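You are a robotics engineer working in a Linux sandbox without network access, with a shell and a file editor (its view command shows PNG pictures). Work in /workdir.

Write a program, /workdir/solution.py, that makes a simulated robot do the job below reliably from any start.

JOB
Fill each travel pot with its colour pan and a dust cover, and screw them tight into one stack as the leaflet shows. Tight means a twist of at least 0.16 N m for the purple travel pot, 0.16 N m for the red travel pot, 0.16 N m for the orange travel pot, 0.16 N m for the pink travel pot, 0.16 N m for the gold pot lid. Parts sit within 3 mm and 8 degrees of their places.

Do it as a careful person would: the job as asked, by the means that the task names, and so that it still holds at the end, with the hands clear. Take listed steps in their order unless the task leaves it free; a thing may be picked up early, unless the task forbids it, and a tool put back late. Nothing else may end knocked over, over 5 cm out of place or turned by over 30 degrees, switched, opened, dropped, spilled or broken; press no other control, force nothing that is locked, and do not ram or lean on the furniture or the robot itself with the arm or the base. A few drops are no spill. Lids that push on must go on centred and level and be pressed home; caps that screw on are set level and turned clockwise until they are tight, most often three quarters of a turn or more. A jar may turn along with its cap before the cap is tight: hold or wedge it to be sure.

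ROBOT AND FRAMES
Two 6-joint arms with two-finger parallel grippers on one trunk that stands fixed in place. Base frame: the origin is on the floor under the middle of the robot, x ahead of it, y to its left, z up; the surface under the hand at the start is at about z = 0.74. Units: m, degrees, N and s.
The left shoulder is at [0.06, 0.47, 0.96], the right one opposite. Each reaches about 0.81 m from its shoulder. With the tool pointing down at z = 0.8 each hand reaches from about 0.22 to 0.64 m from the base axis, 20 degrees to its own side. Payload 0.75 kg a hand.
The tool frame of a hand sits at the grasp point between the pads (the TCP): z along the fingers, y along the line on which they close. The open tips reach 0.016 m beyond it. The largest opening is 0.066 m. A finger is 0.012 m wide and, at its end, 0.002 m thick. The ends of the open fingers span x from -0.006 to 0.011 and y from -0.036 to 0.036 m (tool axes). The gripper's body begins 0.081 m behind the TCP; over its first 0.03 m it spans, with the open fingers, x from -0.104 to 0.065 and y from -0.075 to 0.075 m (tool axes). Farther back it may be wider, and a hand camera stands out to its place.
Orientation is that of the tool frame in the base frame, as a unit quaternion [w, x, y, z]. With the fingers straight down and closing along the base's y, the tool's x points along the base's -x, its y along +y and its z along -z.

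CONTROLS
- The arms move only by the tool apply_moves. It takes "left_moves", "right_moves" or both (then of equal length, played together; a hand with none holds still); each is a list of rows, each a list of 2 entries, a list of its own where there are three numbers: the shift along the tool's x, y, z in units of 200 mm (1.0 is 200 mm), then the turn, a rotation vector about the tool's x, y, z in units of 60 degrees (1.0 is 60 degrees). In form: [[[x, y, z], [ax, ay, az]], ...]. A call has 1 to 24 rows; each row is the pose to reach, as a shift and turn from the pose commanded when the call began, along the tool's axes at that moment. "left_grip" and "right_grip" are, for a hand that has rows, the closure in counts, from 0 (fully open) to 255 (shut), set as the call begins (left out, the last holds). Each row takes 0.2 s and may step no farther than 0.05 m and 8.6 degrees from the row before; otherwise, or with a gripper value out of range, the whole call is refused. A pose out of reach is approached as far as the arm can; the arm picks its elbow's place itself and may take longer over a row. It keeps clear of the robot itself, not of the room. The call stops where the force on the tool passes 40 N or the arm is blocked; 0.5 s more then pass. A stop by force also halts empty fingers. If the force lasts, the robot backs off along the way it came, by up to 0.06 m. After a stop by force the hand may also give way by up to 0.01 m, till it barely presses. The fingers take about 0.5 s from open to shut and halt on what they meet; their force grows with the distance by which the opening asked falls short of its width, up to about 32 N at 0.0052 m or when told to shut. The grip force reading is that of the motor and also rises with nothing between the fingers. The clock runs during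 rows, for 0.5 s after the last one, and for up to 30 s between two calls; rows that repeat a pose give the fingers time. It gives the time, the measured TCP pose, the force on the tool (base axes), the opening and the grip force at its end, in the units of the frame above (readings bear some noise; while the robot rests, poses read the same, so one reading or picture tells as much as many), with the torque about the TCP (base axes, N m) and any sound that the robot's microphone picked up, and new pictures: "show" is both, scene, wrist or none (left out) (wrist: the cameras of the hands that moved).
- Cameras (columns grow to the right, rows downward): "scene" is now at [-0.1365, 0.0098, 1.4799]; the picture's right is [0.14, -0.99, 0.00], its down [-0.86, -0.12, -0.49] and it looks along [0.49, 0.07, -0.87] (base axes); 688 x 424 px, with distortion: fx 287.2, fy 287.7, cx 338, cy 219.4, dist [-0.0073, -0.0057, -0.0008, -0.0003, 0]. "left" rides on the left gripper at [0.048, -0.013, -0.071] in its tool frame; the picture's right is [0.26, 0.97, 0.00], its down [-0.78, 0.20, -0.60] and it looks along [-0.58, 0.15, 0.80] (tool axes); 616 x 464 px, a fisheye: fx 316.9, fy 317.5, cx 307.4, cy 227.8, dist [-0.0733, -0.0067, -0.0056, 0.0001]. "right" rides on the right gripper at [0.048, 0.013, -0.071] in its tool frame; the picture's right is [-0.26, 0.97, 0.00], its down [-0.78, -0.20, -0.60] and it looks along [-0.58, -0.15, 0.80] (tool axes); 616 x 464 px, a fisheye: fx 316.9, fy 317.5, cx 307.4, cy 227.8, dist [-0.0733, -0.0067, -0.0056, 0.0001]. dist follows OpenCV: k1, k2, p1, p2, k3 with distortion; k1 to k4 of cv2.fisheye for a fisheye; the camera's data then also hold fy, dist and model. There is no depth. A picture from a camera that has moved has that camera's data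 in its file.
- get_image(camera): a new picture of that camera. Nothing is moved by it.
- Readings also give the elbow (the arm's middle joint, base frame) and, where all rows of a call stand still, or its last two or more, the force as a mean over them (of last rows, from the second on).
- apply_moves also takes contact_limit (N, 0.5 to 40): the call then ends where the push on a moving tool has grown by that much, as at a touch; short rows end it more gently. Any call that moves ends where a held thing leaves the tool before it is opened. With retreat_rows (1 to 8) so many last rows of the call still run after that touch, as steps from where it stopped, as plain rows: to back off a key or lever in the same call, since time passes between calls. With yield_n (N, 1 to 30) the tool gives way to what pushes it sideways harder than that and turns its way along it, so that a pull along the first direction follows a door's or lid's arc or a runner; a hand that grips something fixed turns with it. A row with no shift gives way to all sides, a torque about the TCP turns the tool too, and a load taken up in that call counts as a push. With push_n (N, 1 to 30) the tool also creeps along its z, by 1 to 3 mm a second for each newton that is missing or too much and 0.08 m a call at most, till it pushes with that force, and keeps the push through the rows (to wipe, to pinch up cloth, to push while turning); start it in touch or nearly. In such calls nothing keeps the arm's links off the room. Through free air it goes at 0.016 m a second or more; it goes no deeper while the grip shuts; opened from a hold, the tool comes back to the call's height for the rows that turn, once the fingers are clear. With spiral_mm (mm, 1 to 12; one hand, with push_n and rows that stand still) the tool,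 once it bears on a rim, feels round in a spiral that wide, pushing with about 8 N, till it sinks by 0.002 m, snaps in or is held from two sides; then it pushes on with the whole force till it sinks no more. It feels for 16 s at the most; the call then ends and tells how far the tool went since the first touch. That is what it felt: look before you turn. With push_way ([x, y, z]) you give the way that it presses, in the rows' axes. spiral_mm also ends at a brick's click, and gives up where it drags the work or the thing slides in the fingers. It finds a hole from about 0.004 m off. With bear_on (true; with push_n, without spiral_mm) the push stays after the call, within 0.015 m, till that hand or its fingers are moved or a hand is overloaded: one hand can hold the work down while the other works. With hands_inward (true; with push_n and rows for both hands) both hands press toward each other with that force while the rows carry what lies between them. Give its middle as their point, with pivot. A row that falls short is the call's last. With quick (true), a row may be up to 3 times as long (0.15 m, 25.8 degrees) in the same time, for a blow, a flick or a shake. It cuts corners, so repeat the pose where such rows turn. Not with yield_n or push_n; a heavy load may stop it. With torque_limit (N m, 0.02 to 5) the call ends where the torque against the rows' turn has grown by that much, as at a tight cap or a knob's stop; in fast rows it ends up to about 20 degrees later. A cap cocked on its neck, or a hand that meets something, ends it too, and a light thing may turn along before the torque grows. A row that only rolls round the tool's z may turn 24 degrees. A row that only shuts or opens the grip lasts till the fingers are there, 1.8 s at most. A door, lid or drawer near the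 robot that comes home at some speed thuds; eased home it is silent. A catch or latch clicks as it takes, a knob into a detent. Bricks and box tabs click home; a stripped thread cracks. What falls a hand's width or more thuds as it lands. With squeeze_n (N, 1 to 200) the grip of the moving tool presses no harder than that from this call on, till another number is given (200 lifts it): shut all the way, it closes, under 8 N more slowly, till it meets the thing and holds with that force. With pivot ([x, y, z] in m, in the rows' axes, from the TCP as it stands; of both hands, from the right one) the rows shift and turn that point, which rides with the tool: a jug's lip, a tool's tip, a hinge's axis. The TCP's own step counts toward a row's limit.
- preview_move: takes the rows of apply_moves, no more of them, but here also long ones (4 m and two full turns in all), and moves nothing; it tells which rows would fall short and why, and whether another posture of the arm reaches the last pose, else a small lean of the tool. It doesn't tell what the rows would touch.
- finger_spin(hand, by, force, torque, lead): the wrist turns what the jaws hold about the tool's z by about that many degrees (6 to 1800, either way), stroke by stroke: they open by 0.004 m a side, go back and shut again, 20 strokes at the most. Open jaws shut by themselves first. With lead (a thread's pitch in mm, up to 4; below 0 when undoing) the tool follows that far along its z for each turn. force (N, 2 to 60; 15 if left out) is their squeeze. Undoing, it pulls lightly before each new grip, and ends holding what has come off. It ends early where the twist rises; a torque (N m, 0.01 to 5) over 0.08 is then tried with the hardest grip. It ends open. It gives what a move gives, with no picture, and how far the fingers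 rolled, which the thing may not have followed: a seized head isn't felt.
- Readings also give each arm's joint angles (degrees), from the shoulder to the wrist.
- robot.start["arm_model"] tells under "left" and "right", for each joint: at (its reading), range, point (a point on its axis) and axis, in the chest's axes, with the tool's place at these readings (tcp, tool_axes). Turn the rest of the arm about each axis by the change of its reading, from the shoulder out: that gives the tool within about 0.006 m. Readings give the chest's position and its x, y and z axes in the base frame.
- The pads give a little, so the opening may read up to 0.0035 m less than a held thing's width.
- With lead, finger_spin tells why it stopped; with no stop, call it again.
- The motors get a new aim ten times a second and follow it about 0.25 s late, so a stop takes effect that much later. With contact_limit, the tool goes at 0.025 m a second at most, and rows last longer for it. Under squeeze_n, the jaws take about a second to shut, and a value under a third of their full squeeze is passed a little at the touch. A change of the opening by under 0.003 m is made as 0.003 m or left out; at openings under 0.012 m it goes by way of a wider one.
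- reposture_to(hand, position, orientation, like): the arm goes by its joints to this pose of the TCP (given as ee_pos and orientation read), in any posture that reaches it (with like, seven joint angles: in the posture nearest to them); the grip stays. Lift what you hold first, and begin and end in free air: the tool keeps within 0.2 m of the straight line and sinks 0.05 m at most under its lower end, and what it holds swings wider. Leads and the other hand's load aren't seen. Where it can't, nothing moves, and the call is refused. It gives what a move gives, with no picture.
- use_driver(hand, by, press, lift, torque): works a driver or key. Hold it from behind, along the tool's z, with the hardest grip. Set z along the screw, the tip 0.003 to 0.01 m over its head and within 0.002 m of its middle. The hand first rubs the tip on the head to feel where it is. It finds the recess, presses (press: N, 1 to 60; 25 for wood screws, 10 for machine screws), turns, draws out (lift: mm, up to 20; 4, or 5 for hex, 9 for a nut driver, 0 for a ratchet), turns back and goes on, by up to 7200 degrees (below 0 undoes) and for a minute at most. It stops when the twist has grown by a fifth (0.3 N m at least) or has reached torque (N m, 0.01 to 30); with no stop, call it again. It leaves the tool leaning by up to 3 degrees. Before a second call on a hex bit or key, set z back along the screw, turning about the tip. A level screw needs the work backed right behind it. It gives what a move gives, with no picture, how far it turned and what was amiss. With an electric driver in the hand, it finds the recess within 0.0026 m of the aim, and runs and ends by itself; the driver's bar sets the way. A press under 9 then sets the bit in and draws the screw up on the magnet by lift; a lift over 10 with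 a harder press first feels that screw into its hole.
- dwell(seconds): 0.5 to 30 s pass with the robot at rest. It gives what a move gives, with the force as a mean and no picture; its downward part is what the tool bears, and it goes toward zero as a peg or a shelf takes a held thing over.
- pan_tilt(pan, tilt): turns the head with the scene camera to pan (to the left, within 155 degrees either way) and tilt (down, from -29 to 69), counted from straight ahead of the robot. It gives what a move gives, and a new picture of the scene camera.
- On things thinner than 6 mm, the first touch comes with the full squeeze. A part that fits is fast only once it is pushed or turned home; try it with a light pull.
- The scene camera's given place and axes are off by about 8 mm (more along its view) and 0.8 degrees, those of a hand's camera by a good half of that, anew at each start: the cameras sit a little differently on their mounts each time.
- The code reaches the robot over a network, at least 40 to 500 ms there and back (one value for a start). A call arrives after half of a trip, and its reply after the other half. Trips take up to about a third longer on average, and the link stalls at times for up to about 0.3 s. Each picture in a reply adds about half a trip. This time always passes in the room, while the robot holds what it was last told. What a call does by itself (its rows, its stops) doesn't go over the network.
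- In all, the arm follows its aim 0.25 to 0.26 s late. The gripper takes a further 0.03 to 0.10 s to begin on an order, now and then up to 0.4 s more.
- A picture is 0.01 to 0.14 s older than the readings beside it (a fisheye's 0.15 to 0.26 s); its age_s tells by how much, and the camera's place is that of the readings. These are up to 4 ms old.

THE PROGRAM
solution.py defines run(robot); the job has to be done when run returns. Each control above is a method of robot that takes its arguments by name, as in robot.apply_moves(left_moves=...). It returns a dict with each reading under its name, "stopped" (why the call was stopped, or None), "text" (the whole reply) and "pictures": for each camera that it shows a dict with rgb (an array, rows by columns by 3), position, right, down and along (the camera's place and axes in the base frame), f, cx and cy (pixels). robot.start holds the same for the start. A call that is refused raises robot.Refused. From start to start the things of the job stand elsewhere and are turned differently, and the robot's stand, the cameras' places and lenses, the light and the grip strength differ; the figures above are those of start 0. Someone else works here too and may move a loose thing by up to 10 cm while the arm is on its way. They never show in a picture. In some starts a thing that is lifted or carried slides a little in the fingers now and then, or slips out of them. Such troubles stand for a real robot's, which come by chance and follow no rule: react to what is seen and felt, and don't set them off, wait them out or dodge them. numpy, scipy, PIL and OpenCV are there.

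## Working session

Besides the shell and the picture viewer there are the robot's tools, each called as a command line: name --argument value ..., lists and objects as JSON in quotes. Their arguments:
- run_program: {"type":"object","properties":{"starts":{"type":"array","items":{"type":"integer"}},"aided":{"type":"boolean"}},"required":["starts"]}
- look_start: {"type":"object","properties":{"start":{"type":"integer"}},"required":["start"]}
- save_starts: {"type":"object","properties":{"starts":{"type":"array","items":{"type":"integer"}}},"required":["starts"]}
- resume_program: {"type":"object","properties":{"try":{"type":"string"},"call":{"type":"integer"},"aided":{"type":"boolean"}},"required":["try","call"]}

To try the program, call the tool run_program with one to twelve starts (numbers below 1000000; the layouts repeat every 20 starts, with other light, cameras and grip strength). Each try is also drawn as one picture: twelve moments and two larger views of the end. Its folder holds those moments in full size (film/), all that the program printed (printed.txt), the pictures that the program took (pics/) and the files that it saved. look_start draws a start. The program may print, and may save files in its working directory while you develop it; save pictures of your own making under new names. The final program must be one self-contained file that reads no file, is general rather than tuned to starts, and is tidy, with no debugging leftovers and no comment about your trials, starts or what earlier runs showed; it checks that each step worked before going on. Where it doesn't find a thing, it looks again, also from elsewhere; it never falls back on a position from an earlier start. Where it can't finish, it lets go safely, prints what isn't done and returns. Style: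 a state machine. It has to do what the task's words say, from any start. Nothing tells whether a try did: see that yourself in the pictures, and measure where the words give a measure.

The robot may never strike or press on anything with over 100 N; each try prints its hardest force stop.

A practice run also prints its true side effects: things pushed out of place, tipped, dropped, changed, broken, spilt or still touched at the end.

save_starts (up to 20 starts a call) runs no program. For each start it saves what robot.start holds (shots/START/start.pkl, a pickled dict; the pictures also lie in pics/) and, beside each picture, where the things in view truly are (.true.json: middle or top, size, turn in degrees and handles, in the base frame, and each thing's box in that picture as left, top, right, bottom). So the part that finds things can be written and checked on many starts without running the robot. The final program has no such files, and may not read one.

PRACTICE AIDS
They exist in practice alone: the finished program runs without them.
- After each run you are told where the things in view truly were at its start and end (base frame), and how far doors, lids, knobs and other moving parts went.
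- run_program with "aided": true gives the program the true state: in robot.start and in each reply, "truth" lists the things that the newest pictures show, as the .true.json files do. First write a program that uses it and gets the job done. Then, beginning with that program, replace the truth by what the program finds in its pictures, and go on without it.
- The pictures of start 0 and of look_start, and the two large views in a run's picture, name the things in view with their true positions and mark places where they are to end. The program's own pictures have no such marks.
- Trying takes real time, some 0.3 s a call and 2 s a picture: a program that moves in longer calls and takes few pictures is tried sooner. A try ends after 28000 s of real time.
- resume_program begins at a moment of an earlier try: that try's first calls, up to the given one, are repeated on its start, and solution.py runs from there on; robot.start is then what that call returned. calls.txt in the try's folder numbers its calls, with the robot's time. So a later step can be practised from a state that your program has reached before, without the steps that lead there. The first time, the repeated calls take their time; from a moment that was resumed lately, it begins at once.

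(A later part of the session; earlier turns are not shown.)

```bash
cd /workdir && ls && ls runs | tail -20 && wc -l src/*.py && cat src/d_job.py
```

```text
dev
mk.sh
pics
runs
shots
solution.py
src
src_v0
src_v1
src_v2
start0
view
023_start10
023_start11
023_start12
023_start13
023_start14
023_start15
023_start6
023_start8
024_start0
024_start1
024_start16
024_start17
024_start18
024_start19
024_start2
024_start3
024_start4
024_start5
024_start7
024_start9
  301 src/a_arm.py
  321 src/b_view.py
  218 src/c_bench.py
  522 src/d_job.py
 1362 total


BASE = "black pot"
STEPS = [name for colour in ("purple", "red", "orange", "pink") for name in (colour + " pot", colour + " pan", "cover")] + ["lid"]
SHAPES = [POT, PAN, COVER] * 4 + [LID]
PITCH, THREAD = 25.25 * MM, 4.0 * MM
SEATS = {PAN: 9.7 * MM, COVER: 21.0 * MM}
STROKE = 150.0
SWINGS = np.arange(-STROKE, STROKE + 1, 15)
PATIENCE = 50
# Stances of the left hand; the right one takes their mirror images.
PARK = np.array([0.25, 0.4, 1.02, 0, 0])
LOOKOUTS = np.array([[0.33, 0.22, 0.95, 43, 0], [0.45, 0.24, 0.95, 30, 0], [0.57, 0.2, 0.94, 25, 15], [0.47, 0.02, 0.93, -20, 22],
                     [0.34, 0.03, 0.91, 100, 0]])
MORE_LOOKOUTS = np.array([[0.42, 0.33, 0.93, 140, 0], [0.4, 0.1, 0.91, -70, 0], [0.28, 0.1, 0.91, 30, 0], [0.5, 0.35, 0.94, -30, 0]])


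def mirrored(hand, stance):
    return stance * [1, hand.side, 1, hand.side, 1]


def pots_on(steps):
    """How many pots are screwed on after so many steps; the lid counts as one."""
    return (steps + 2) // 3


def final_tilts(shape):
    """The tilts of the grip by which a part may go onto the stack."""
    return TILTS[:3] if shape in SEATS else TILTS[:1]


class Job:
    """The state machine. Each state does one step, checks it and returns the next state."""

    def __init__(self, robot):
        self.robot = robot
        self.hands = [Hand(robot, "left"), Hand(robot, "right")]
        self.parked = dict.fromkeys(self.hands, False)
        self.bench = self.site = self.builder = self.holder = self.holder_way = self.stack = self.top = None
        self.done, self.caught, self.troubles, self.states = 0, False, 0, [0] * (len(STEPS) + 1)

    def run(self):
        state = self.survey
        while state and self.states[self.done] < PATIENCE + 5:
            self.states[self.done] += 1
            try:
                if self.states[self.done] == PATIENCE:
                    raise Trouble("too many tries")
                state = state()
            except (Trouble, self.robot.Refused) as trouble:
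                print("Trouble after %d of %d steps: %s" % (self.done, len(STEPS), trouble))
                self.troubles += 1
                state = self.recover
        print("Not done: " + ", ".join(STEPS[self.done:]) if self.done < len(STEPS) else "The stack is filled and tight.")

    # Moves

    def park(self, hand):
        if not self.parked[hand]:
            if self.bench and hand.stance()[4] < 60:
                hand.go(*self.bench.route(hand, mirrored(hand, PARK), self.bench.parts), speed=0.25)
            else:
                hand.swing_to(mirrored(hand, PARK))
            self.parked[hand] = True

    def travel(self, hand, goal, **options):
        self.park(self.hands[hand is self.hands[0]])
        self.parked[hand] = False
        way = self.bench.route(hand, goal, self.bench.others(hand.load and hand.load.part)) if self.bench else [goal]
        hand.go(*way, speed=0.15 if hand.load else 0.25, **options)

    def close(self, hand, width):
        hand.grip(0)
        if not hand.holds(width):
            raise Trouble("no proper hold")

    def take(self, hand, part, foot, swing, tilt):
        """Comes down on a part and grips it."""
        stance = gripping(hand, part.shape, foot, swing, tilt)
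        for _ in range(3):
            hand.go(stance, width=part.shape.opening)
            hand.settle(stance, 0.0008, 0.001, 3)
            self.close(hand, part.shape.width)
            if abs(hand.stance()[2] - stance[2]) < 0.0025:
                break
        hand.load = Load(hand, part, foot)
        hand.load.foot[1] = 0

    def let_go(self, hand, gap=0.016, rise=HOVER):
        hand.grip(hand.width + gap)
        hand.load = None
        hand.go(hand.drawn_in(hand.stance() + rise * RISE))

    def pick(self, hand, part, stance):
        self.travel(hand, stance + HOVER * RISE, width=OPEN, picture=True)
        foot = self.find_part(View(hand), part).place
        part.place = np.r_[foot[:2], TABLE]
        self.take(hand, part, (foot + part.place) / 2, *stance[3:])
        hand.go(hand.stance() + 0.025 * RISE)

    def put(self, hand, spot, swing):
        load = hand.load
        tilt = np.clip(load.tilt(), -15, 45)
        self.travel(hand, hand.bringing(load.foot, spot, swing, tilt) + 0.025 * RISE, picture=True)
        seen = self.find_load(View(hand))
        stance = hand.bringing(load.foot, spot + 0.004 * UP * (not seen), swing, load.tilt())
        if not hand.can_take(stance):
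            stance = hand.bringing(load.foot, spot + load.part.shape.radius * np.sin(abs(load.tilt() - tilt) * DEG) * UP, swing, tilt)
        hand.go(stance)
        if hand.stance()[2] > stance[2] + 0.001:
            hand.go(stance - 0.0005 * RISE, free=False)
        load.part.place = spot
        self.let_go(hand)

    def carry(self, part, plan):
        if not plan:
            raise Trouble("no way to move the " + part.name)
        hand, stance, spot, swing = plan
        self.pick(hand, part, stance)
        self.put(hand, spot, swing)

    def stage(self, part, later):
        """Brings a part to where the builder can take it for the stack, or else nearer to there."""
        bench, builder = self.bench, self.builder
        spots, costs = bench.free_spots(part, self.site)
        strain = builder.strain(gripping(builder, part.shape, spots, 0, final_tilts(part.shape)[-1] / 2))
        costs += np.minimum(strain, 3 + 10 * apart(spots, builder.shoulder)) + 100 * (apart(spots, part.place) < 0.02)
        others = bench.others(part) + later

        def further(spot):
            cost = bench.best_grasp([builder], part.shape, spot, others, final_tilts(part.shape))[0]
            return cost if cost < 3 else 5 + bench.best_grasp([builder], part.shape, spot, others)[0]

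        self.carry(part, bench.plan_move(self.hands, part, spots, costs, further))

    def look_at_stack(self, swings):
        """Takes the builder to where it sees the top of the stack beside what it holds."""
        hand = self.builder
        tip = hand.load.foot[2] if hand.load else 0.022
        stances = hand.bringing(np.array([0.03, 0, tip + 0.022]), self.stack.place + self.stack.height * UP, swings, 0)
        room = self.bench.room(hand, stances, OPEN, self.bench.others(self.stack, hand.load and hand.load.part))
        costs = abs(swings - hand.stance()[3]) / 90 + 100 * ~hand.reaches(stances) + 100 * np.maximum(0.015 - room, 0)
        self.travel(hand, hand.drawn_in(stances[costs.argmin()]), picture=True, **({} if hand.load else {"width": OPEN}))
        return View(hand), swings[costs.argmin()]

    def come_over_mouth(self, swings):
        """Brings the load level over the stack's mouth. Gives that stance."""
        hand, load = self.builder, self.builder.load
        view, swing = self.look_at_stack(swings)
        fit = self.find_load(view)
        if not fit or abs(load.tilt()) > final_tilts(load.part.shape)[-1] + 10:
            raise Trouble("the %s has slid in the fingers" % load.part.name)
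        view.hide(fit.shape, fit.place, fit.axis)
        if not self.find_top(view, pots_on(self.done)):
            raise Trouble("the stack is not where it was")
        stance = hand.bringing(load.foot, self.top + (POT.height + 0.003) * UP, swing, load.tilt() * (abs(load.tilt()) > 1.5))
        hand.go(stance + 0.012 * RISE, stance, speed=0.1)
        hand.settle(stance, 0.0007, 0.0015)
        self.bench.parts.remove(load.part)
        return stance

    def withdraw(self):
        """The holder lets go and leaves along the way it came."""
        holder, way = self.holder, self.holder_way
        holder.grip(OPEN)
        holder.go(*way[min(np.linalg.norm(way - holder.stance(), axis=1).argmin() + 1, len(way) - 1):])
        self.holder_way = None

    def nudge(self):
        """Moves a part that may lie askew on the stack to the middle, from two sides."""
        hand = self.builder
        for swing in (0, 90):
            stance = np.r_[self.stack.place + (self.stack.shape.height + 0.018) * UP, swing, 0]
            self.travel(hand, stance + HOVER * RISE, width=OPEN)
            hand.go(stance)
            hand.settle(stance, 0.001, 0.001, 3)
            hand.grip(SHAPES[self.done].width + 0.001)
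            self.let_go(hand, OPEN)

    def lower_stack(self):
        hand = self.builder
        stance = hand.bringing(hand.load.foot, self.top + PITCH * UP, hand.stance()[3], 0)
        if hand.stance()[2] > stance[2] + 0.005:
            hand.go(stance, free=False)

    def free(self, hand):
        """Puts down what a hand still holds and takes it up into free air."""
        load = hand.load
        held = load and hand.width > load.part.shape.width - 0.005
        if held and load.part in self.bench.parts:
            hand.go(hand.drawn_in(hand.stance() + 0.02 * RISE), free=False)
            hand.swing_to(hand.stance())
            self.put(hand, *self.bench.rest_for(hand, self.site))
        else:
            if held and load.part.shape not in SEATS:
                self.lower_stack()
            self.let_go(hand, 0.008 if hand.width < 0.04 else 0.016, 0.035)
            hand.swing_to(hand.stance())

    # Looks

    def find_part(self, view, part):
        fit = view.locate(part.shape, part.place, 0.008, 0.0012)
        if not fit or fit.support < 0.55:
            raise Trouble("the %s is not where it was" % part.name)
        return fit

    def find_load(self, view):
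        """Measures how the load lies in the fingers; a pitch has to earn its place by a clearly better fit."""
        hand, fits = view.hand, []
        load, (position, turn) = hand.load, hand.pose()
        if load.part.shape is not COVER:
            view.mask[:] = 1
        for pitch in (0, 7, -7, 14, -14, 22, -22):
            axis = turn @ rot([0, pitch * DEG, 0]) @ load.axis
            span = 0.008 if pitch else 0.004
            foot = view.search(load.part.shape, position + turn @ load.foot, lattice(span, turn[:, 0], span, turn[:, 2]), axis)
            fit = view.fit(load.part.shape, foot, axis, (0.0015,) * 3, 0.03)
            if fit and fit.support > 0.55:
                fits.append((fit.support - abs(pitch) / 80, fit))
        view.mask_fingers()
        if fits:
            fit = max(fits, key=lambda option: option[0])[1]
            load.foot, load.axis = turn.T @ (fit.place - position), turn.T @ fit.axis
            return fit

    def find_top(self, view, pots, loose=0.0):
        """Finds the top pot of the stack, or its lid, if it stands level at the height it should."""
        foot = self.stack.place + (pots * PITCH + loose / 2) * UP
        fit = view.locate(LID if pots == pots_on(len(STEPS)) else SHOULDER, foot, 0.012, 0.003)
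        if fit and fit.support > 0.65 and abs(fit.place[2] - foot[2]) < 0.005 + loose / 2:
            self.top, self.stack.place = np.r_[fit.place[:2], (fit.place[2] + foot[2]) / 2], np.r_[fit.place[:2], TABLE]
            return fit

    def find_filling(self, view):
        """Finds the pan or cover of this step, if it lies flat in the top pot."""
        shape = SHAPES[self.done]
        view.keep_within(self.top + circle(0.0185, POT.height, 40))
        seat = self.top + SEATS[shape] * UP
        fit = view.locate(shape, seat, 0.002, 0.003)
        if fit and fit.support > 0.6 and abs(fit.place[2] - seat[2]) < 0.004 and view.name_of(shape, fit.place) == STEPS[self.done]:
            return fit

    def find_stray(self, view):
        """Finds the pan or cover of this step, if it lies flat on the top pot's rim."""
        shape, rim = SHAPES[self.done], self.stack.place + self.stack.shape.height * UP
        fit = view.locate(shape, rim, 0.024, 0.003)
        if fit and fit.support > 0.75 and abs(fit.place[2] - rim[2]) < 0.004 and view.name_of(shape, fit.place) == STEPS[self.done]:
            return fit

    def find_stack(self, views):
        """Finds a stack that has been moved."""
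        stack, name = self.stack, ([BASE] + STEPS[::3])[pots_on(self.done + self.caught)]
        shifts = lattice(0.12, np.eye(3)[0], 0.12, np.eye(3)[1], 0.002)
        fits = [view.locate(stack.shape, view.search(stack.shape, stack.place, shifts), 0.003, 0.003) for view in views]
        fits = [fit for fit in fits if fit and fit.support > 0.6 and abs(fit.place[2] - TABLE) < 0.006
                and fit.view.name_of(stack.shape, fit.place) == name]
        if fits:
            stack.place = np.r_[max(group(fits, 0.008), key=len)[0].place[:2], TABLE]
        return bool(fits)

    def tour(self, lookouts):
        """Pictures from the lookouts, which are turned a little otherwise after each trouble."""
        views = []
        for hand in self.hands:
            for stance in mirrored(hand, lookouts - [0, 0, 0, 25 * abs(np.sin(self.troubles)), 0]):
                stance[2] = max(stance[2], TABLE + self.stack.height + 0.05 if self.stack else 0)
                self.travel(hand, hand.drawn_in(stance), width=OPEN, picture=True)
                views.append(View(hand))
        return views

    def take_stock(self, groups):
        """The parts still needed, by the best groups of sightings, and the names of those not seen."""
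        parts, wanted = [], STEPS[self.done + self.caught:] + [BASE] * (not self.stack)
        for members in sorted(groups, key=lambda members: -sum(fit.support for fit in members)):
            place = np.r_[np.median([fit.place[:2] for fit in members], axis=0), TABLE]
            if members[0].name in wanted and all(apart(place, part.place) > 0.03 for part in parts):
                wanted.remove(members[0].name)
                parts.append(Part(members[0].name, members[0].shape, place))
        return parts, wanted

    # States

    def survey(self):
        """Finds all parts, and from them how the arms and cameras truly stand."""
        views = [] if self.troubles else [View(hand) for hand in self.hands]
        for hand in self.hands:
            self.park(hand)
        for lookouts in (LOOKOUTS, MORE_LOOKOUTS):
            views += self.tour(lookouts)
            for hand in self.hands:
                fit_mount(hand, [view for view in views if view.hand is hand])
            rough = [fit for view in views for fit in view.detect((POT, BALM, PAN), 0.012)]
            calibrate(self.hands, group(rough, 0.15), (100, 50, 25, 12, 6, 3, 3))
            for _ in range(2):
                calibrate(self.hands, group([fit for view in views for fit in view.detect(height_spread=0.003)], 0.008), (6, 3, 3, 3))
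            parts, missing = self.take_stock(group([fit for view in views for fit in view.detect()], 0.008))
            if not missing:
                self.bench = Bench(views, parts)
                return self.choose_site
        raise Trouble("not found: " + ", ".join(missing))

    def choose_site(self):
        """Chooses where the stack is built, which hand builds it and which one holds it."""
        bench, base = self.bench, self.bench.named(BASE)[0]
        spots, options = np.vstack([bench.spots, base.place]), []
        crowd = sum(0.3 * np.clip((0.125 - apart(spots, part.place)) / 0.05, 0, 1)
                    + (apart(spots, part.place) < (0.068 if part.name == STEPS[self.done] else 0.095)) for part in bench.others(base))
        for builder, holder in (self.hands, self.hands[::-1]):
            far = sum(not builder.reaches(gripping(builder, part.shape, part.place, 0, 0) + HOVER * RISE) for part in bench.parts)
            out, across = apart(spots, builder.shoulder), apart(spots, holder.shoulder)
            costs = crowd + 0.8 * far + 0.5 * (apart(spots, base.place) > 0) + 4 * out + 2 * abs(across - 0.6)
            usable = (out < 0.55) & (across > 0.49) & (across < 0.73) & (spots[:, 0] > 0.3)
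            options += [(costs[k], spots[k], builder, holder) for k in np.flatnonzero(usable)]
        for _, spot, builder, holder in sorted(options, key=lambda option: option[0]):
            sweep = gripping(builder, POT, spot + PITCH * UP, SWINGS, 0)
            if bench.room(builder, sweep, OPEN, []).min() > 0.02 and all(
                    bench.hold_height(holder, spot + shift, []) < TABLE + 0.09 for shift in circle(0.012, 0, 4)):
                self.site, self.builder, self.holder = spot, builder, holder
                return self.clear_site
        raise Trouble("no place to build the stack")

    def clear_site(self):
        """Moves off the parts that the growing stack would bar, and brings the balm pot to the site."""
        bench, base = self.bench, self.bench.named(BASE)[0]
        for part in bench.others(base):
            turn = max(step for step, name in enumerate(STEPS) if name == part.name)
            later = [Part(BASE, POT, self.site, POT.height + PITCH * pots_on(turn))]
            distance = apart(part.place, self.site)
            if distance < 0.064 or (distance < 0.2 and bench.best_grasp(self.hands, part.shape, part.place, bench.others(part, base) + later)[0] > 3.5):
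                self.stage(part, later)
                return self.clear_site
        if apart(base.place, self.site) < 0.01:
            self.stack = base
            return self.fetch
        plan = bench.plan_move(self.hands, base, self.site[None], np.zeros(1))
        if plan:
            self.carry(base, plan)
        else:
            self.stage(base, [])
        return self.clear_site

    def fetch(self):
        """The builder takes the next part; one that is too far for a steep grip is brought nearer first."""
        if self.done == len(STEPS):
            return self.finish
        if self.caught:
            return self.review
        parts = self.bench.named(STEPS[self.done])
        if not parts:
            return self.search
        options = [(*self.bench.best_grasp([self.builder], part.shape, part.place, self.bench.others(part), final_tilts(part.shape)), part)
                   for part in parts]
        cost, stance, part = min(options, key=lambda option: option[0] + 5 * apart(option[2].place, self.site))
        if cost > 3.5:
            self.stage(min(parts, key=lambda part: apart(part.place, self.builder.shoulder)), [])
            return self.fetch
        self.pick(self.builder, part, stance)
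        return self.fill if part.shape in SEATS else self.set_on

    def fill(self):
        """Lowers a cover to its seat, or a pan as far as the fingers can follow, and lets it go."""
        hand = self.builder
        stance = self.come_over_mouth(SWINGS)
        if SHAPES[self.done] is PAN:
            stance[2] = self.top[2] + POT.height + 0.018
        else:
            stance[2] -= POT.height - SEATS[COVER]
        hand.go(stance)
        self.let_go(hand, 0.009, 0.023)
        return self.inspect

    def set_on(self):
        """Sets a pot or the lid on the neck. One that may lie askew in the fingers is gripped afresh there."""
        hand, load = self.builder, self.builder.load
        above = self.come_over_mouth(np.array([STROKE]))
        hand.go(above - (0.003 + POT.height - PITCH - THREAD) * RISE, free=False)
        if load.part.shape is LID or above[4] or abs(load.foot[0]) > 0.002:
            hand.grip(OPEN)
            self.take(hand, load.part, self.top + (PITCH + THREAD) * UP, STROKE, 0)
        return self.run_down

    def run_down(self):
        """Starts the thread under a push, so that the stack does not turn along. The part has to sink."""
        hand = self.builder
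        hand.press(0.007)
        height = hand.stance()[2]
        hand.roll(2 * STROKE)
        hand.press(0)
        self.caught |= height - hand.stance()[2] > 0.0007
        if not self.caught:
            raise Trouble("the thread has not caught")
        self.stack.shape = pot(below=pots_on(self.done + 1) * PITCH / MM)
        return self.hold

    def hold(self):
        """The other hand takes hold of the pot below the joint; a low stack is lifted for that."""
        hand, holder = self.builder, self.holder
        seam = self.top[2] + PITCH
        height = self.bench.hold_height(holder, hand.load.place(), self.bench.others(self.stack), seam - 0.016)
        if height == np.inf:
            raise Trouble("no room to hold the stack")
        self.parked[holder], way = False, holder.way_out(holding(holder, hand.load.place(), height))
        holder.swing_to(way[-1])
        if height + 0.016 - seam > 0.002:
            hand.go(hand.stance() + (height + 0.016 - seam) * RISE, free=False)
        self.holder_way = way = holder.way_out(holding(holder, hand.load.place(), hand.load.place()[2] - 0.018))
        holder.go(*way[-2::-1], width=OPEN)
        holder.settle(way[0], 0.0012, 0.0025, 3)
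        self.close(holder, POT.width)
        return self.tighten

    def tighten(self):
        """Turns stroke by stroke until the wrist, which gives a degree for each 0.12 N m, stays far enough behind."""
        hand, strained = self.builder, 0
        for _ in range(4):
            hand.grip(OPEN)
            hand.roll(hand.stance()[3] - STROKE)
            self.close(hand, hand.load.part.shape.width)
            lag = 0
            while hand.stance()[3] > -STROKE:
                step = 20 if lag < 1.3 else 5
                lag = hand.roll(step)
                strained += step * (lag > 2.3)
                if lag > 3.3 or strained > 40:
                    hand.roll(-lag)
                    return self.set_down
            hand.roll(-max(lag, 0.5))
        raise Trouble("the joint does not get tight")

    def set_down(self):
        self.withdraw()
        self.lower_stack()
        self.let_go(self.builder, rise=0.035)
        return self.inspect

    def inspect(self):
        """Looks whether the part of this step is in its place."""
        shape, pots = SHAPES[self.done], pots_on(self.done + 1)
        self.stack.height = pots * PITCH + (LID if shape is LID else POT).height
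        view, _ = self.look_at_stack(SWINGS)
        if not self.find_top(view, pots) or (shape in SEATS and not self.find_filling(view)):
            raise Trouble("the %s is not in its place" % STEPS[self.done])
        self.done, self.caught = self.done + 1, False
        return self.fetch

    def recover(self):
        """Frees the hands and goes on from what is then seen, unless this step has taken too many tries."""
        if self.holder_way is not None:
            self.builder.grip(0)
            self.withdraw()
        for hand in self.hands:
            if not self.parked[hand] and hand.stance()[4] < 60:
                self.free(hand)
        if self.states[self.done] >= PATIENCE or self.done == len(STEPS):
            return self.finish
        return self.review if self.stack else self.search if self.bench else self.survey

    def review(self):
        """Looks whether the part of this step has got onto the stack."""
        shape, pots = SHAPES[self.done], pots_on(self.done + 1)
        self.stack.height = pots * PITCH + (LID if shape is LID else POT).height + 0.005
        view, swing = self.look_at_stack(SWINGS)
        neck = self.stack.place
        if shape not in SEATS and self.find_top(view, pots, THREAD):
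            if not self.caught:
                self.stack.place = neck
                self.nudge()
            return self.retake
        stray = shape in SEATS and self.find_stray(view)
        if stray:
            part = Part(STEPS[self.done], shape, self.stack.place)
            self.bench.parts.append(part)
            self.travel(self.builder, gripping(self.builder, shape, stray.place, swing, 0) + 0.025 * RISE)
            self.take(self.builder, part, stray.place, swing, 0)
            self.builder.go(self.builder.stance() + 0.02 * RISE)
            return self.fill
        if not self.find_top(view, pots_on(self.done)):
            self.top = None
        elif shape in SEATS and self.find_filling(view):
            self.done += 1
        return self.search

    def search(self):
        """Finds the parts that are left anew, and the stack if it has been moved."""
        fits, before, lost = [], self.bench.others(self.stack), self.stack and self.top is None
        for lookouts in (LOOKOUTS, MORE_LOOKOUTS):
            views = self.tour(lookouts)
            lost = lost and not self.find_stack(views)
            fits += [fit for view in views for fit in self.bench.sightings(view, self.stack)]
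            parts, missing = self.take_stock(group(fits, 0.008))
            if not missing and not lost:
                break
        needed = STEPS[self.done] if self.stack else BASE
        parts += [old for old in before if old.name in missing and old.name != needed and all(apart(old.place, new.place) > 0.03 for new in parts)]
        self.bench.parts = parts + [self.stack] * bool(self.stack)
        if needed in missing and self.stack and not lost:
            self.nudge()
        if needed in missing or lost:
            raise Trouble("the %s is not found" % ("stack" if lost else needed))
        if not self.stack:
            return self.choose_site
        self.stack.height = self.stack.shape.height
        return self.fetch if apart(self.stack.place, self.site) < 0.02 else self.choose_site

    def retake(self):
        """Grips a pot or the lid that stands on the stack, to go on with its thread."""
        hand, shape = self.builder, SHAPES[self.done]
        foot = np.r_[self.stack.place[:2], self.top[2]]
        self.bench.parts = self.bench.others(*self.bench.named(STEPS[self.done]))
        self.top = self.stack.place + pots_on(self.done) * PITCH * UP
        self.travel(hand, gripping(hand, shape, foot, STROKE, 0) + HOVER * RISE)
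        self.take(hand, Part(STEPS[self.done], shape, self.stack.place), foot, STROKE, 0)
        return self.run_down

    def finish(self):
        for hand in self.hands:
            self.park(hand)


def run(robot):
    Job(robot).run()
```

```bash
cd /workdir && cat dev/sum.py && cat dev/hook.py && cat mk.sh
```

```text
import sys,re,glob
def summ(path):
    out=[];cur=None
    for l in open(path):
        l=l.rstrip()
        m=re.match(r'([A-Z_]+) (\d+) (.*?) ?real',l)
        if m:
            if m.group(1) in('FETCH','LOOK_AT_STACK'): continue
            cur=[f'{m.group(1)}{m.group(2)} {m.group(3)}'.strip()]; out.append(cur); n=0; continue
        if cur is None: continue
        m=re.match(r'\s+held: support (\S+) foot \[(.*?)\] d \[(.*?)\] axis \[(.*?)\] was \[(.*?)\]',l)
        if m:
            d=list(map(float,m.group(3).split())); a=list(map(float,m.group(4).split())); w=list(map(float,m.group(5).split()))
            cur.append('held%s d(%.1f,%.1f) a(%.1f,%.1f)'%(m.group(1),d[0],d[2],a[0]-w[0],a[1]-w[1])); continue
        m=re.match(r'\s+(find_top|find_part): support (\S+) .* moved \[(.*?)\]',l)
        if m: cur.append('%s%s(%s)'%(m.group(1)[5:],m.group(2),','.join('%.1f'%float(x) for x in m.group(3).split()))); continue
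        m=re.match(r'\s+filling: support (\S+) \[(.*?)\]',l)
        if m: cur.append('fill%s(%s)'%(m.group(1),','.join('%.1f'%float(x) for x in m.group(2).split()))); continue
        m=re.match(r'\s+roll (\S+) lag (\S+)',l)
        if m:
            a,g=float(m.group(1)),float(m.group(2))
            if a>0: cur.append('%.1f'%g if a<=20 else 'R%.1f'%g)
            elif a<-20: cur.append('|')
            continue
        if l.startswith(('TROUBLE','site','NOTE')): cur.append(l)
        m=re.match(r'\s+#\d+.*\] +(\[?[\'"].*|[a-zA-Z].*)$',l)
        if m and not m.group(1).startswith('M ['): cur.append('!'+m.group(1)[:160])
    return out
for p in sorted(glob.glob(f'runs/{sys.argv[1]}*/trace.txt')):
    print('==',p)
    for c in summ(p):
        s=' '.join(c)
        if len(sys.argv)<3 or re.search(sys.argv[2],s): print(s)


# ---- development hooks
import pickle as _pk, time as _t, traceback as _tb, functools as _ft
np.set_printoptions(precision=2,suppress=True,linewidth=220)
_T0=_t.time(); _LOG=[]; _J=[None]; _OUT=open('trace.txt','w'); _ST=['']
def _p(*a): print(*a,file=_OUT,flush=True)
def _short(n):
    if 'dust' in n: return 'cover'
    if 'gold' in n: return 'lid'
    if 'travel' in n or 'balm' in n or 'colour pan' in n: return n.split()[0]+' '+n.split()[-1]
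_vi=View.__init__
def _view(self,hand):
    _vi(self,hand)
    if _LOG and _LOG[-1]['reply'] is hand.reply and _LOG[-1]['hand']==hand.name: return
    pic=dict(hand.reply['pictures'][hand.name]); j=_J[0]
    pic['rgb']=cv2.imencode('.png',pic['rgb'])[1]
    L=hand.load
    _LOG.append(dict(reply=hand.reply,hand=hand.name,q=hand.q.copy(),width=hand.width,pic=pic,truth=hand.reply.get('truth'),tag=_ST[0] if hand.reply is not hand.robot.start else 'start',error=hand.error.copy(),
        load=L and (L.part.name,L.foot.copy(),L.axis.copy()),done=j and j.done,stack=j and j.stack and j.stack.place.copy(),parts=j and j.bench and [(p.name,p.place.copy()) for p in j.bench.parts]))
    s=''
    if j and j.stack is not None and hand.reply.get('truth'):
        T=[t for t in hand.reply['truth'] if _short(t['name']) and apart(np.array(t['centre']),j.stack.place)<0.03]
        s=' | '.join(f"{_short(t['name'])} {np.round(np.array(t['centre'])*1000).astype(int)} t{t['tilt']} y{t['yaw']:.0f}" for t in sorted(T,key=lambda t:t['centre'][2])[-3:])
    _p(f'   view {len(_LOG)-1} {hand.name}',s)
View.__init__=_view
_hr=Hand.read; _N=[0]
def _read(self,reply):
    _hr(self,reply)
    if hasattr(self,'aim'):
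        _N[0]+=1
        ex=[l for l in reply['text'].split('\n') if l and not l.startswith(('left_','right_','clock','chest','head','taken','left joints','right joints'))]
        _p(f"  #{_N[0]} {reply['clock']} {self.name[0]} st {self.stance()*[1000,1000,1000,1,1]} w {self.width*1000:.1f} F {reply[self.name+'_wrist_force']} M {reply[self.name+'_moment']}",ex or '',reply['stopped'] or '')
Hand.read=_read
_hg=Hand.go
def _go(self,*st,**k):
    _hg(self,*st,**k); _p('     miss',(self.stance()-st[-1])*[1000,1000,1000,1,1],'lag',(self.aim-self.q-self.band(self.q)[0])/DEG)
Hand.go=_go
def _wrap(name):
    f=getattr(Job,name)
    @_ft.wraps(f)
    def g(self,*a,**k):
        _J[0]=self; old=_ST[0]; _ST[0]=name
        d=' '.join(getattr(x,'name','') for x in a if hasattr(x,'name') and x.name)
        if name not in _QUIET: _p(name.upper(),self.done,d,'real %.0f'%(_t.time()-_T0))
        if name=='find_load': L=a[0].hand.load; was=L.foot.copy(),L.axis.copy()
        if name=='find_top': was=self.stack.place+a[1]*PITCH*UP
        if name=='find_part': was=a[1].place.copy()
        if name=='find_stray': was=self.stack.place+self.stack.shape.height*UP
        try: r=f(self,*a,**k)
        finally: _ST[0]=old
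        if isinstance(r,Fit):
            h=r.view.hand; p,R=h.pose()
            if name=='find_load': _p('   held: support %.2f'%r.support,'foot',1000*h.load.foot,'d',1000*(h.load.foot-was[0]),'axis',h.load.axis[:2]/DEG,'was',was[1][:2]/DEG)
            elif name=='find_filling': _p('   filling: support %.2f'%r.support,1000*(r.place-self.top))
            else: _p('   %s: support %.2f'%(name,r.support),1000*r.place,'moved',1000*(r.place-was))
        elif name in _QUIET: _p('NOTE',name,'failed')
        if name=='search': _p('NOTE',[(p.name,(p.place[:2]*1000).astype(int).tolist()) for p in self.bench.parts])
        if name=='choose_site': _p('site',self.site,self.builder.name)
        return r
    setattr(Job,name,g)
_QUIET=('find_load','find_top','find_part','find_filling','find_stray')
for _n in [n for n in vars(Job) if n[0]!='_' and n not in 'run park travel close let_go take lower_stack carry look_at_stack come_over_mouth tour take_stock withdraw'.split()]: _wrap(_n)
_hroll=Hand.roll
def _roll(self,a,*b,**k):
    r=_hroll(self,a,*b,**k); _p('     roll %.0f lag %.2f'%(a,r)); return r
Hand.roll=_roll
_ti=Trouble.__init__
def _tr(self,*a): _ti(self,*a); _tb.extract_stack()[-2][2] not in('solve','joints') and _p('TROUBLE',*a)
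Trouble.__init__=_tr
_run=run
def run(robot):
    t=_t.time()
    try: _run(robot)
    except BaseException as e:
        _p(_tb.format_exc()); print('ERR',repr(e),_tb.extract_tb(e.__traceback__)[-1][1:3])
    print('done',_J[0].done,'calls',_N[0],'views',len(_LOG),'real %.0f'%(_t.time()-t))
    for v in _LOG: del v['reply']
    _pk.dump(dict(log=_LOG,start={k:v for k,v in robot.start.items() if k!='pictures'}),open('log.pkl','wb'))
#!/bin/sh
cd /workdir; cat src/a_*.py src/b_*.py src/c_*.py src/d_*.py "$@" > solution.py; python3 -c "import ast;ast.parse(open('solution.py').read())"; wc -l solution.py
```

```bash
cd /workdir && cat src/a_arm.py
```

```text
import cv2
import numpy as np
from scipy import ndimage

DEG, MM = np.pi / 180, 0.001
UP = np.array([0.0, 0.0, 1.0])
RISE = np.array([0.0, 0.0, 1.0, 0.0, 0.0])
TABLE = 0.74
JOINTS = [0, 1, 3, 4, 5, 6]
WRIST, REACH, OPEN, HOVER = 0.2, 0.592, 0.066, 0.048

# Balls (x, y, z, radius) that cover a finger, counted from its inner face, and the rest of the hand.
FINGER_BALLS = MM * np.array([[1 + side * x, y, z, radius] for side in (-1, 1) for x, y, z, radius in (
    (3, 1, 14, 2), (4, 3, 7, 3.5), (5, 5, -3, 5.5), (8, 10, -18, 9), (8, 16, -42, 14), (8, 31, -44, 13), (12, 25, -64, 19))])
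BODY_BALLS = MM * np.array([[x, y, -97, 17] for x in (-20, 0, 20) for y in (-59, -30, 0, 30, 59)] + [
    [-83, -6, -108, 22], [-83, 6, -108, 22], [-55, 0, -112, 22], [47, -13, -79, 19], [47, 13, -79, 19], [45, 0, -103, 22],
    [0, 0, -135, 45], [0, 0, -170, 45], [0, 0, -205, 45]])


def rot(vector):
    return cv2.Rodrigues(np.asarray(vector, float))[0]


def rotvec(matrix):
    v = 0.5 * np.array([matrix[2, 1] - matrix[1, 2], matrix[0, 2] - matrix[2, 0], matrix[1, 0] - matrix[0, 1]])
    s, c = np.linalg.norm(v), 0.5 * (np.trace(matrix) - 1)
    if c < -0.99:
        return cv2.Rodrigues(matrix)[0].ravel()
    return v if s < 1e-9 else v * np.arctan2(s, c) / s


def from_quaternion(q):
    v = np.asarray(q[1:], float)
    s = np.linalg.norm(v)
    return rot(v * 2 * np.arctan2(s, q[0]) / max(s, 1e-12))


def to_quaternion(matrix):
    v = rotvec(matrix)
    angle = np.linalg.norm(v)
    return [float(np.cos(angle / 2))] + (v * np.sin(angle / 2) / max(angle, 1e-12)).tolist()


def nearest_rotation(matrix):
    u, _, vt = np.linalg.svd(matrix)
    return u @ vt


def cross(a, b):
    return a[..., [1, 2, 0]] * b[..., [2, 0, 1]] - a[..., [2, 0, 1]] * b[..., [1, 2, 0]]


def unit(vectors):
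    return vectors / np.linalg.norm(vectors, axis=-1, keepdims=True)


def apart(a, b):
    """Distance as seen from above."""
    return np.hypot(a[..., 0] - b[..., 0], a[..., 1] - b[..., 1])


class Trouble(Exception):
    pass


class Hand:
    """One arm. A stance is [x, y, z, swing, tilt]: the true place of the TCP, the turn about the vertical
    counted from the line out of the shoulder, and the outward lean about the closing axis, in degrees."""

    def __init__(self, robot, name):
        self.robot, self.name = robot, name
        start = robot.start
        model = start["arm_model"][name]
        chest = np.array(start["chest position"])
        self.zero = np.array(model["at"])[JOINTS] * DEG
        self.limits = np.array(model["range"])[JOINTS] * DEG
        axes = np.array(model["axis"])[JOINTS]
        self.axes = axes / np.linalg.norm(axes, axis=1, keepdims=True)
        self.points = np.array(model["point"])[JOINTS] + chest
        self.tcp = np.array(model["tcp"]) + chest
        self.tool = nearest_rotation(np.array(model["tool_axes"]).T)
        self.shoulder = self.points[1]
        self.side = np.sign(self.shoulder[1])
        self.error = np.zeros(15)
        self.finger_fit = self.load = None
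        self.play = np.zeros((6, 2))
        self.play_cov = np.tile(np.diag([0.15, 0.06]) ** 2 * DEG ** 2, (6, 1, 1))
        self.read(start)
        self.aim = self.q + self.band(self.q)[0] / 2
        picture, (p, r) = start["pictures"][name], self.pose()
        lens = nearest_rotation(np.array([picture["right"], picture["down"], picture["along"]]).T)
        self.nominal_mount = r.T @ (picture["position"] - p), r.T @ lens

    def chain(self, q):
        turn, shift = np.eye(3), np.zeros(3)
        axes, points = np.empty((6, 3)), np.empty((6, 3))
        for j, angle in enumerate(q - self.zero):
            axes[j], points[j] = turn @ self.axes[j], turn @ self.points[j] + shift
            turn = turn @ rot(self.axes[j] * angle)
            shift = points[j] - turn @ self.points[j]
        return turn @ self.tcp + shift, turn @ self.tool, axes, points

    def solve(self, position, turn, q):
        for _ in range(25):
            p, r, axes, points = self.chain(q)
            miss = np.r_[position - p, 0.2 * rotvec(turn @ r.T)]
            if np.abs(miss).max() < 2e-6:
                return q
            jac = np.hstack([cross(axes, p - points), 0.2 * axes]).T
            step = np.linalg.solve(jac.T @ jac + 1e-7 * np.eye(6), jac.T @ miss)
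            q = q + step * min(1.0, 0.35 / np.abs(step).max())
        raise Trouble("out of reach")

    def read(self, reply):
        """Fuses the joint and pose readings, which bear independent noise."""
        self.reply = reply
        q = np.array(reply[self.name + "_joint angles"])[JOINTS] * DEG
        p, r, axes, points = self.chain(q)
        seen = from_quaternion(reply[self.name + "_orientation"])
        miss = np.r_[(reply[self.name + "_ee_pos"] - p) / 2e-4, rotvec(seen @ r.T) / 2e-3]
        jac = np.hstack([cross(axes, p - points) / 2e-4, axes / 2e-3]).T
        self.q = q + np.linalg.solve(jac.T @ jac + np.eye(6) / 6e-4 ** 2, jac.T @ miss)
        self.width = reply[self.name + "_gripper_width"]

    def pose(self, q=None):
        p, r, _, _ = self.chain((self.q if q is None else q) + self.error[:6])
        return p + self.error[6:9], r

    def mount(self, error=None):
        error = self.error[9:] if error is None else error
        return self.nominal_mount[0] + error[:3], rot(error[3:]) @ self.nominal_mount[1]

    def bearing(self, place):
        return np.arctan2(place[..., 1] - self.shoulder[1], place[..., 0] - self.shoulder[0])

    def attitude(self, stance):
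        heading, tilt = self.bearing(stance) + stance[..., 3] * DEG, stance[..., 4:] * DEG
        out = np.stack([np.cos(heading), np.sin(heading), 0 * heading], axis=-1)
        return np.stack([-np.cos(tilt) * out - np.sin(tilt) * UP, cross(UP, out), np.sin(tilt) * out - np.cos(tilt) * UP], axis=-1)

    def bringing(self, point, place, swing, tilt):
        """The stances that bring a point of the tool frame to a place."""
        stance = np.stack(np.broadcast_arrays(*np.moveaxis(place, -1, 0), swing, tilt), axis=-1)
        for _ in range(2):
            stance[..., :3] = place - self.attitude(stance) @ point
        return stance

    def stretch(self, stance):
        """The line from the shoulder to the wrist."""
        return stance[..., :3] - WRIST * self.attitude(stance)[..., 2] - self.shoulder - self.error[6:9]

    def reaches(self, stance):
        return np.linalg.norm(self.stretch(stance), axis=-1) < REACH

    def strain(self, stance):
        """A cost for a nearly straight arm, which places the hand poorly."""
        return (np.maximum(np.linalg.norm(self.stretch(stance), axis=-1) - 0.555, 0) / 0.0125) ** 2

    def drawn_in(self, stance):
        """The stances, brought nearer to the shoulder where they are out of reach."""
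        line = self.stretch(stance) * [1, 1, 0]
        share = np.sqrt((REACH + 0.006) ** 2 - self.stretch(stance)[..., 2:] ** 2) / np.linalg.norm(line, axis=-1, keepdims=True)
        return np.concatenate([stance[..., :3] - line * np.maximum(1 - share, 0), stance[..., 3:]], axis=-1)

    def balls(self, stance, width):
        """Middles and radii of the balls that cover the hand and the foot of its load."""
        finger = FINGER_BALLS + [0, width / 2, 0, 0]
        balls = np.vstack([finger, finger * [1, -1, 1, 1], BODY_BALLS, *([self.load.balls()] if self.load else [])])
        return stance[..., None, :3] + balls[:, :3] @ np.swapaxes(self.attitude(stance), -1, -2), balls[:, 3]

    def stance(self):
        p, r = self.pose()
        swing = (np.arctan2(-r[0, 1], r[1, 1]) - self.bearing(p)) / DEG
        expected = self.side * self.q[5] / DEG
        swing = expected + (swing - expected + 180) % 360 - 180
        return np.r_[p, swing, np.arctan2(-r[2, 0], -r[2, 2]) / DEG]

    def joints(self, stance, near=None, spare=0.3 * DEG):
        if near is None:
            out = np.clip((np.linalg.norm(self.stretch(stance)) - 0.33) / 0.25, 0, 1)
            near = DEG * np.array([-self.side * self.bearing(stance) / DEG, 60 * out - 20, 130 - 60 * out, 0,
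                                   70 - stance[4] - 25 * (stance[4] > 60), self.side * stance[3]])
        q = self.solve(stance[:3] - self.error[6:9], self.attitude(stance), near + self.error[:6]) - self.error[:6]
        if (q < self.limits[:, 0] + spare).any() or (q > self.limits[:, 1] - spare).any():
            raise Trouble("a joint is at its end")
        return q

    def can_take(self, stance):
        """Whether the joints allow a stance, with the wrist well bent and clear of the robot's front."""
        try:
            q = self.joints(stance, spare=2.5 * DEG)
        except Trouble:
            return False
        wrist = self.chain(q)[3][4]
        return np.sign(60 - stance[4]) * q[4] > 14 * DEG and abs(q[3]) < 80 * DEG and wrist[0] + 0.6 * (wrist[2] - 0.82) > 0.225

    def band(self, q):
        """Middle and half width of the dead band of each joint (aim minus angle); both grow with its load."""
        p, r, axes, points = self.chain(q)
        masses = np.array([1.4, 1.0, 1.1])
        centres = np.array([(points[1] + points[2]) / 2, (points[2] + points[4]) / 2, p - 0.125 * r[:, 2]])
        load = [masses[k:] @ cross(centres[k:] - points[j], -UP) @ axes[j] for k, j in enumerate((1, 2, 4))]
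        middle = np.array([0, -1.12 * load[0], -0.9 * load[1], 0, -1.0 * load[2], 0])
        half = np.array([0.18, 0.12 + 0.72 * abs(load[0]), abs(load[1]), 0.17, 0.26, 0.18])
        return middle * DEG + self.play[:, 0], half * DEG + self.play[:, 1]

    def learn_play(self, miss, way):
        for j in np.flatnonzero(way * (abs(miss) < 1.0 * DEG)):
            self.play_cov[j] += np.diag([0.015, 0.004]) ** 2 * DEG ** 2
            row = np.array([1.0, way[j]])
            gain = self.play_cov[j] @ row / (row @ self.play_cov[j] @ row + (0.12 * DEG) ** 2)
            self.play[j] += gain * miss[j]
            self.play_cov[j] -= np.outer(gain, row @ self.play_cov[j])

    def resume(self, reply, aim):
        self.read(reply)
        self.aim = aim
        if reply["stopped"] or "out of reach" in reply["text"]:
            self.aim = self.q.copy()
            self.play_cov[:, 0, 0] += (0.2 * DEG) ** 2
            raise Trouble(reply["stopped"] or "out of reach")

    def send(self, aims, width=None, picture=False):
        """Plays joint aims as rows, in as many calls as they need."""
        poses, steps = [self.chain(self.aim)[:2]], [self.aim]
        for aim in aims:
            (p0, r0), (p1, r1), last = poses[-1], self.chain(aim)[:2], steps[-1]
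            count = int(max(np.linalg.norm(p1 - p0) / 0.045, np.linalg.norm(rotvec(r0.T @ r1)) / (8.0 * DEG))) + 1
            for k in range(1, count + 1):
                steps.append(last + (aim - last) * k / count)
                poses.append(self.chain(steps[-1])[:2])
        options = {} if width is None else {self.name + "_grip": round(255 * (1 - min(width / OPEN, 1)))}
        for batch in np.array_split(np.arange(1, len(steps)), (len(steps) + 22) // 24):
            p0, r0 = poses[batch[0] - 1]
            options[self.name + "_moves"] = [[(r0.T @ (p - p0) / 0.2).tolist(), (rotvec(r0.T @ r) / (60 * DEG)).tolist()]
                                             for p, r in poses[batch[0]:batch[-1] + 1]]
            if picture and batch[-1] == len(steps) - 1:
                options["show"] = "wrist"
            self.resume(self.robot.apply_moves(**options), steps[batch[-1]])

    def grip(self, width, picture=False):
        self.send([self.aim], width, picture)

    def holds(self, width):
        return -0.004 < self.width - width < 0.002

    def go(self, *stances, speed=0.15, free=True, **options):
        """Moves through stances with a gentle start and end. Each joint is led by its dead band, and is left in the
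        middle of the band."""
        way_points = np.vstack([self.stance(), *stances])
        steps = np.diff(way_points, axis=0)
        lengths = np.r_[0, np.cumsum(np.maximum(np.linalg.norm(steps[:, :3], axis=1), np.linalg.norm(steps[:, 3:], axis=1) * speed / 36))]
        count = int(np.ceil(max(lengths[-1] / speed * 7, 16 * np.sqrt(lengths[-1]), 1)))
        begin, q, at, way, aims = self.q, self.q, self.q, np.zeros(6), []
        for t in np.arange(1, count + 1) / count:
            q = self.joints(np.array([np.interp(lengths[-1] * t * t * (3 - 2 * t), lengths, c) for c in way_points.T]), q)
            middle, half = self.band(q)
            moves = np.abs(q - at) > 0.025 * DEG
            way, at = np.where(moves, np.sign(q - at), way), np.where(moves, q, at)
            aims.append(at + middle + way * half)
        self.send(aims + aims[-1:] * 2 + [at + middle], **options)
        if free:
            self.learn_play(at - self.q, way * (np.abs(self.q - begin) > 0.6 * DEG))

    def press(self, depth):
        """Bears straight down, as hard as the soft joints do at that depth below what is touched."""
        p, _, axes, points = self.chain(self.q)
        lever = cross(axes, p - points)[:, 2] * [0, 1, 1, 0, 0, 0]
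        middle, half = self.band(self.q)
        aim = self.q + middle - lever * depth / (lever @ lever) - np.sign(lever * depth) * half * [0, 1, 0, 0, 0, 0]
        self.send([aim] * 2)

    def roll(self, angle, step=23):
        """Turns the last joint alone, clockwise as seen from above. Gives the degrees by which it stays behind."""
        count, way = int(np.ceil(abs(angle) / step)), np.sign(self.axes[5] @ self.tool[:, 2])
        rows = [[[0, 0, 0], [0, 0, float(angle / 60 * min(k / count, 1))]] for k in range(1, count + 2)]
        self.resume(self.robot.apply_moves(**{self.name + "_moves": rows}), self.aim + way * angle * DEG * np.eye(6)[5])
        return way * (self.aim - self.q)[5] / DEG

    def settle(self, stance, sideways, upward, tries=5):
        """Goes to a stance and corrects until it is met."""
        for _ in range(tries):
            miss = self.pose()[0] - stance[:3]
            if np.linalg.norm(miss[:2]) < sideways and abs(miss[2]) < upward:
                return
            self.go(stance)

    def way_out(self, stance):
        """Stances that lead a level hand back from what it holds, upward, and then toward its own side."""
        way = [stance + np.r_[rise * UP - back * self.attitude(stance)[:, 2], 0, 0] for back, rise in (
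            (0, 0), (0.022, 0), (0.045, 0), (0.065, 0.025), (0.085, 0.05), (0.085, 0.11))]
        way[-1][:3] = self.shoulder + rot(self.side * 20 * DEG * UP) @ (way[-1][:3] - self.shoulder)
        return np.array(way)

    def swing_to(self, stance):
        """A free move by the joints, which also makes the commanded pose known exactly."""
        q = self.joints(stance)
        aim = q + self.band(q)[0]
        p, r, _, _ = self.chain(aim)
        self.resume(self.robot.reposture_to(hand=self.name, position=p.tolist(), orientation=to_quaternion(r),
                                            like=np.insert(aim / DEG, 2, 0.0).tolist()), aim)
```

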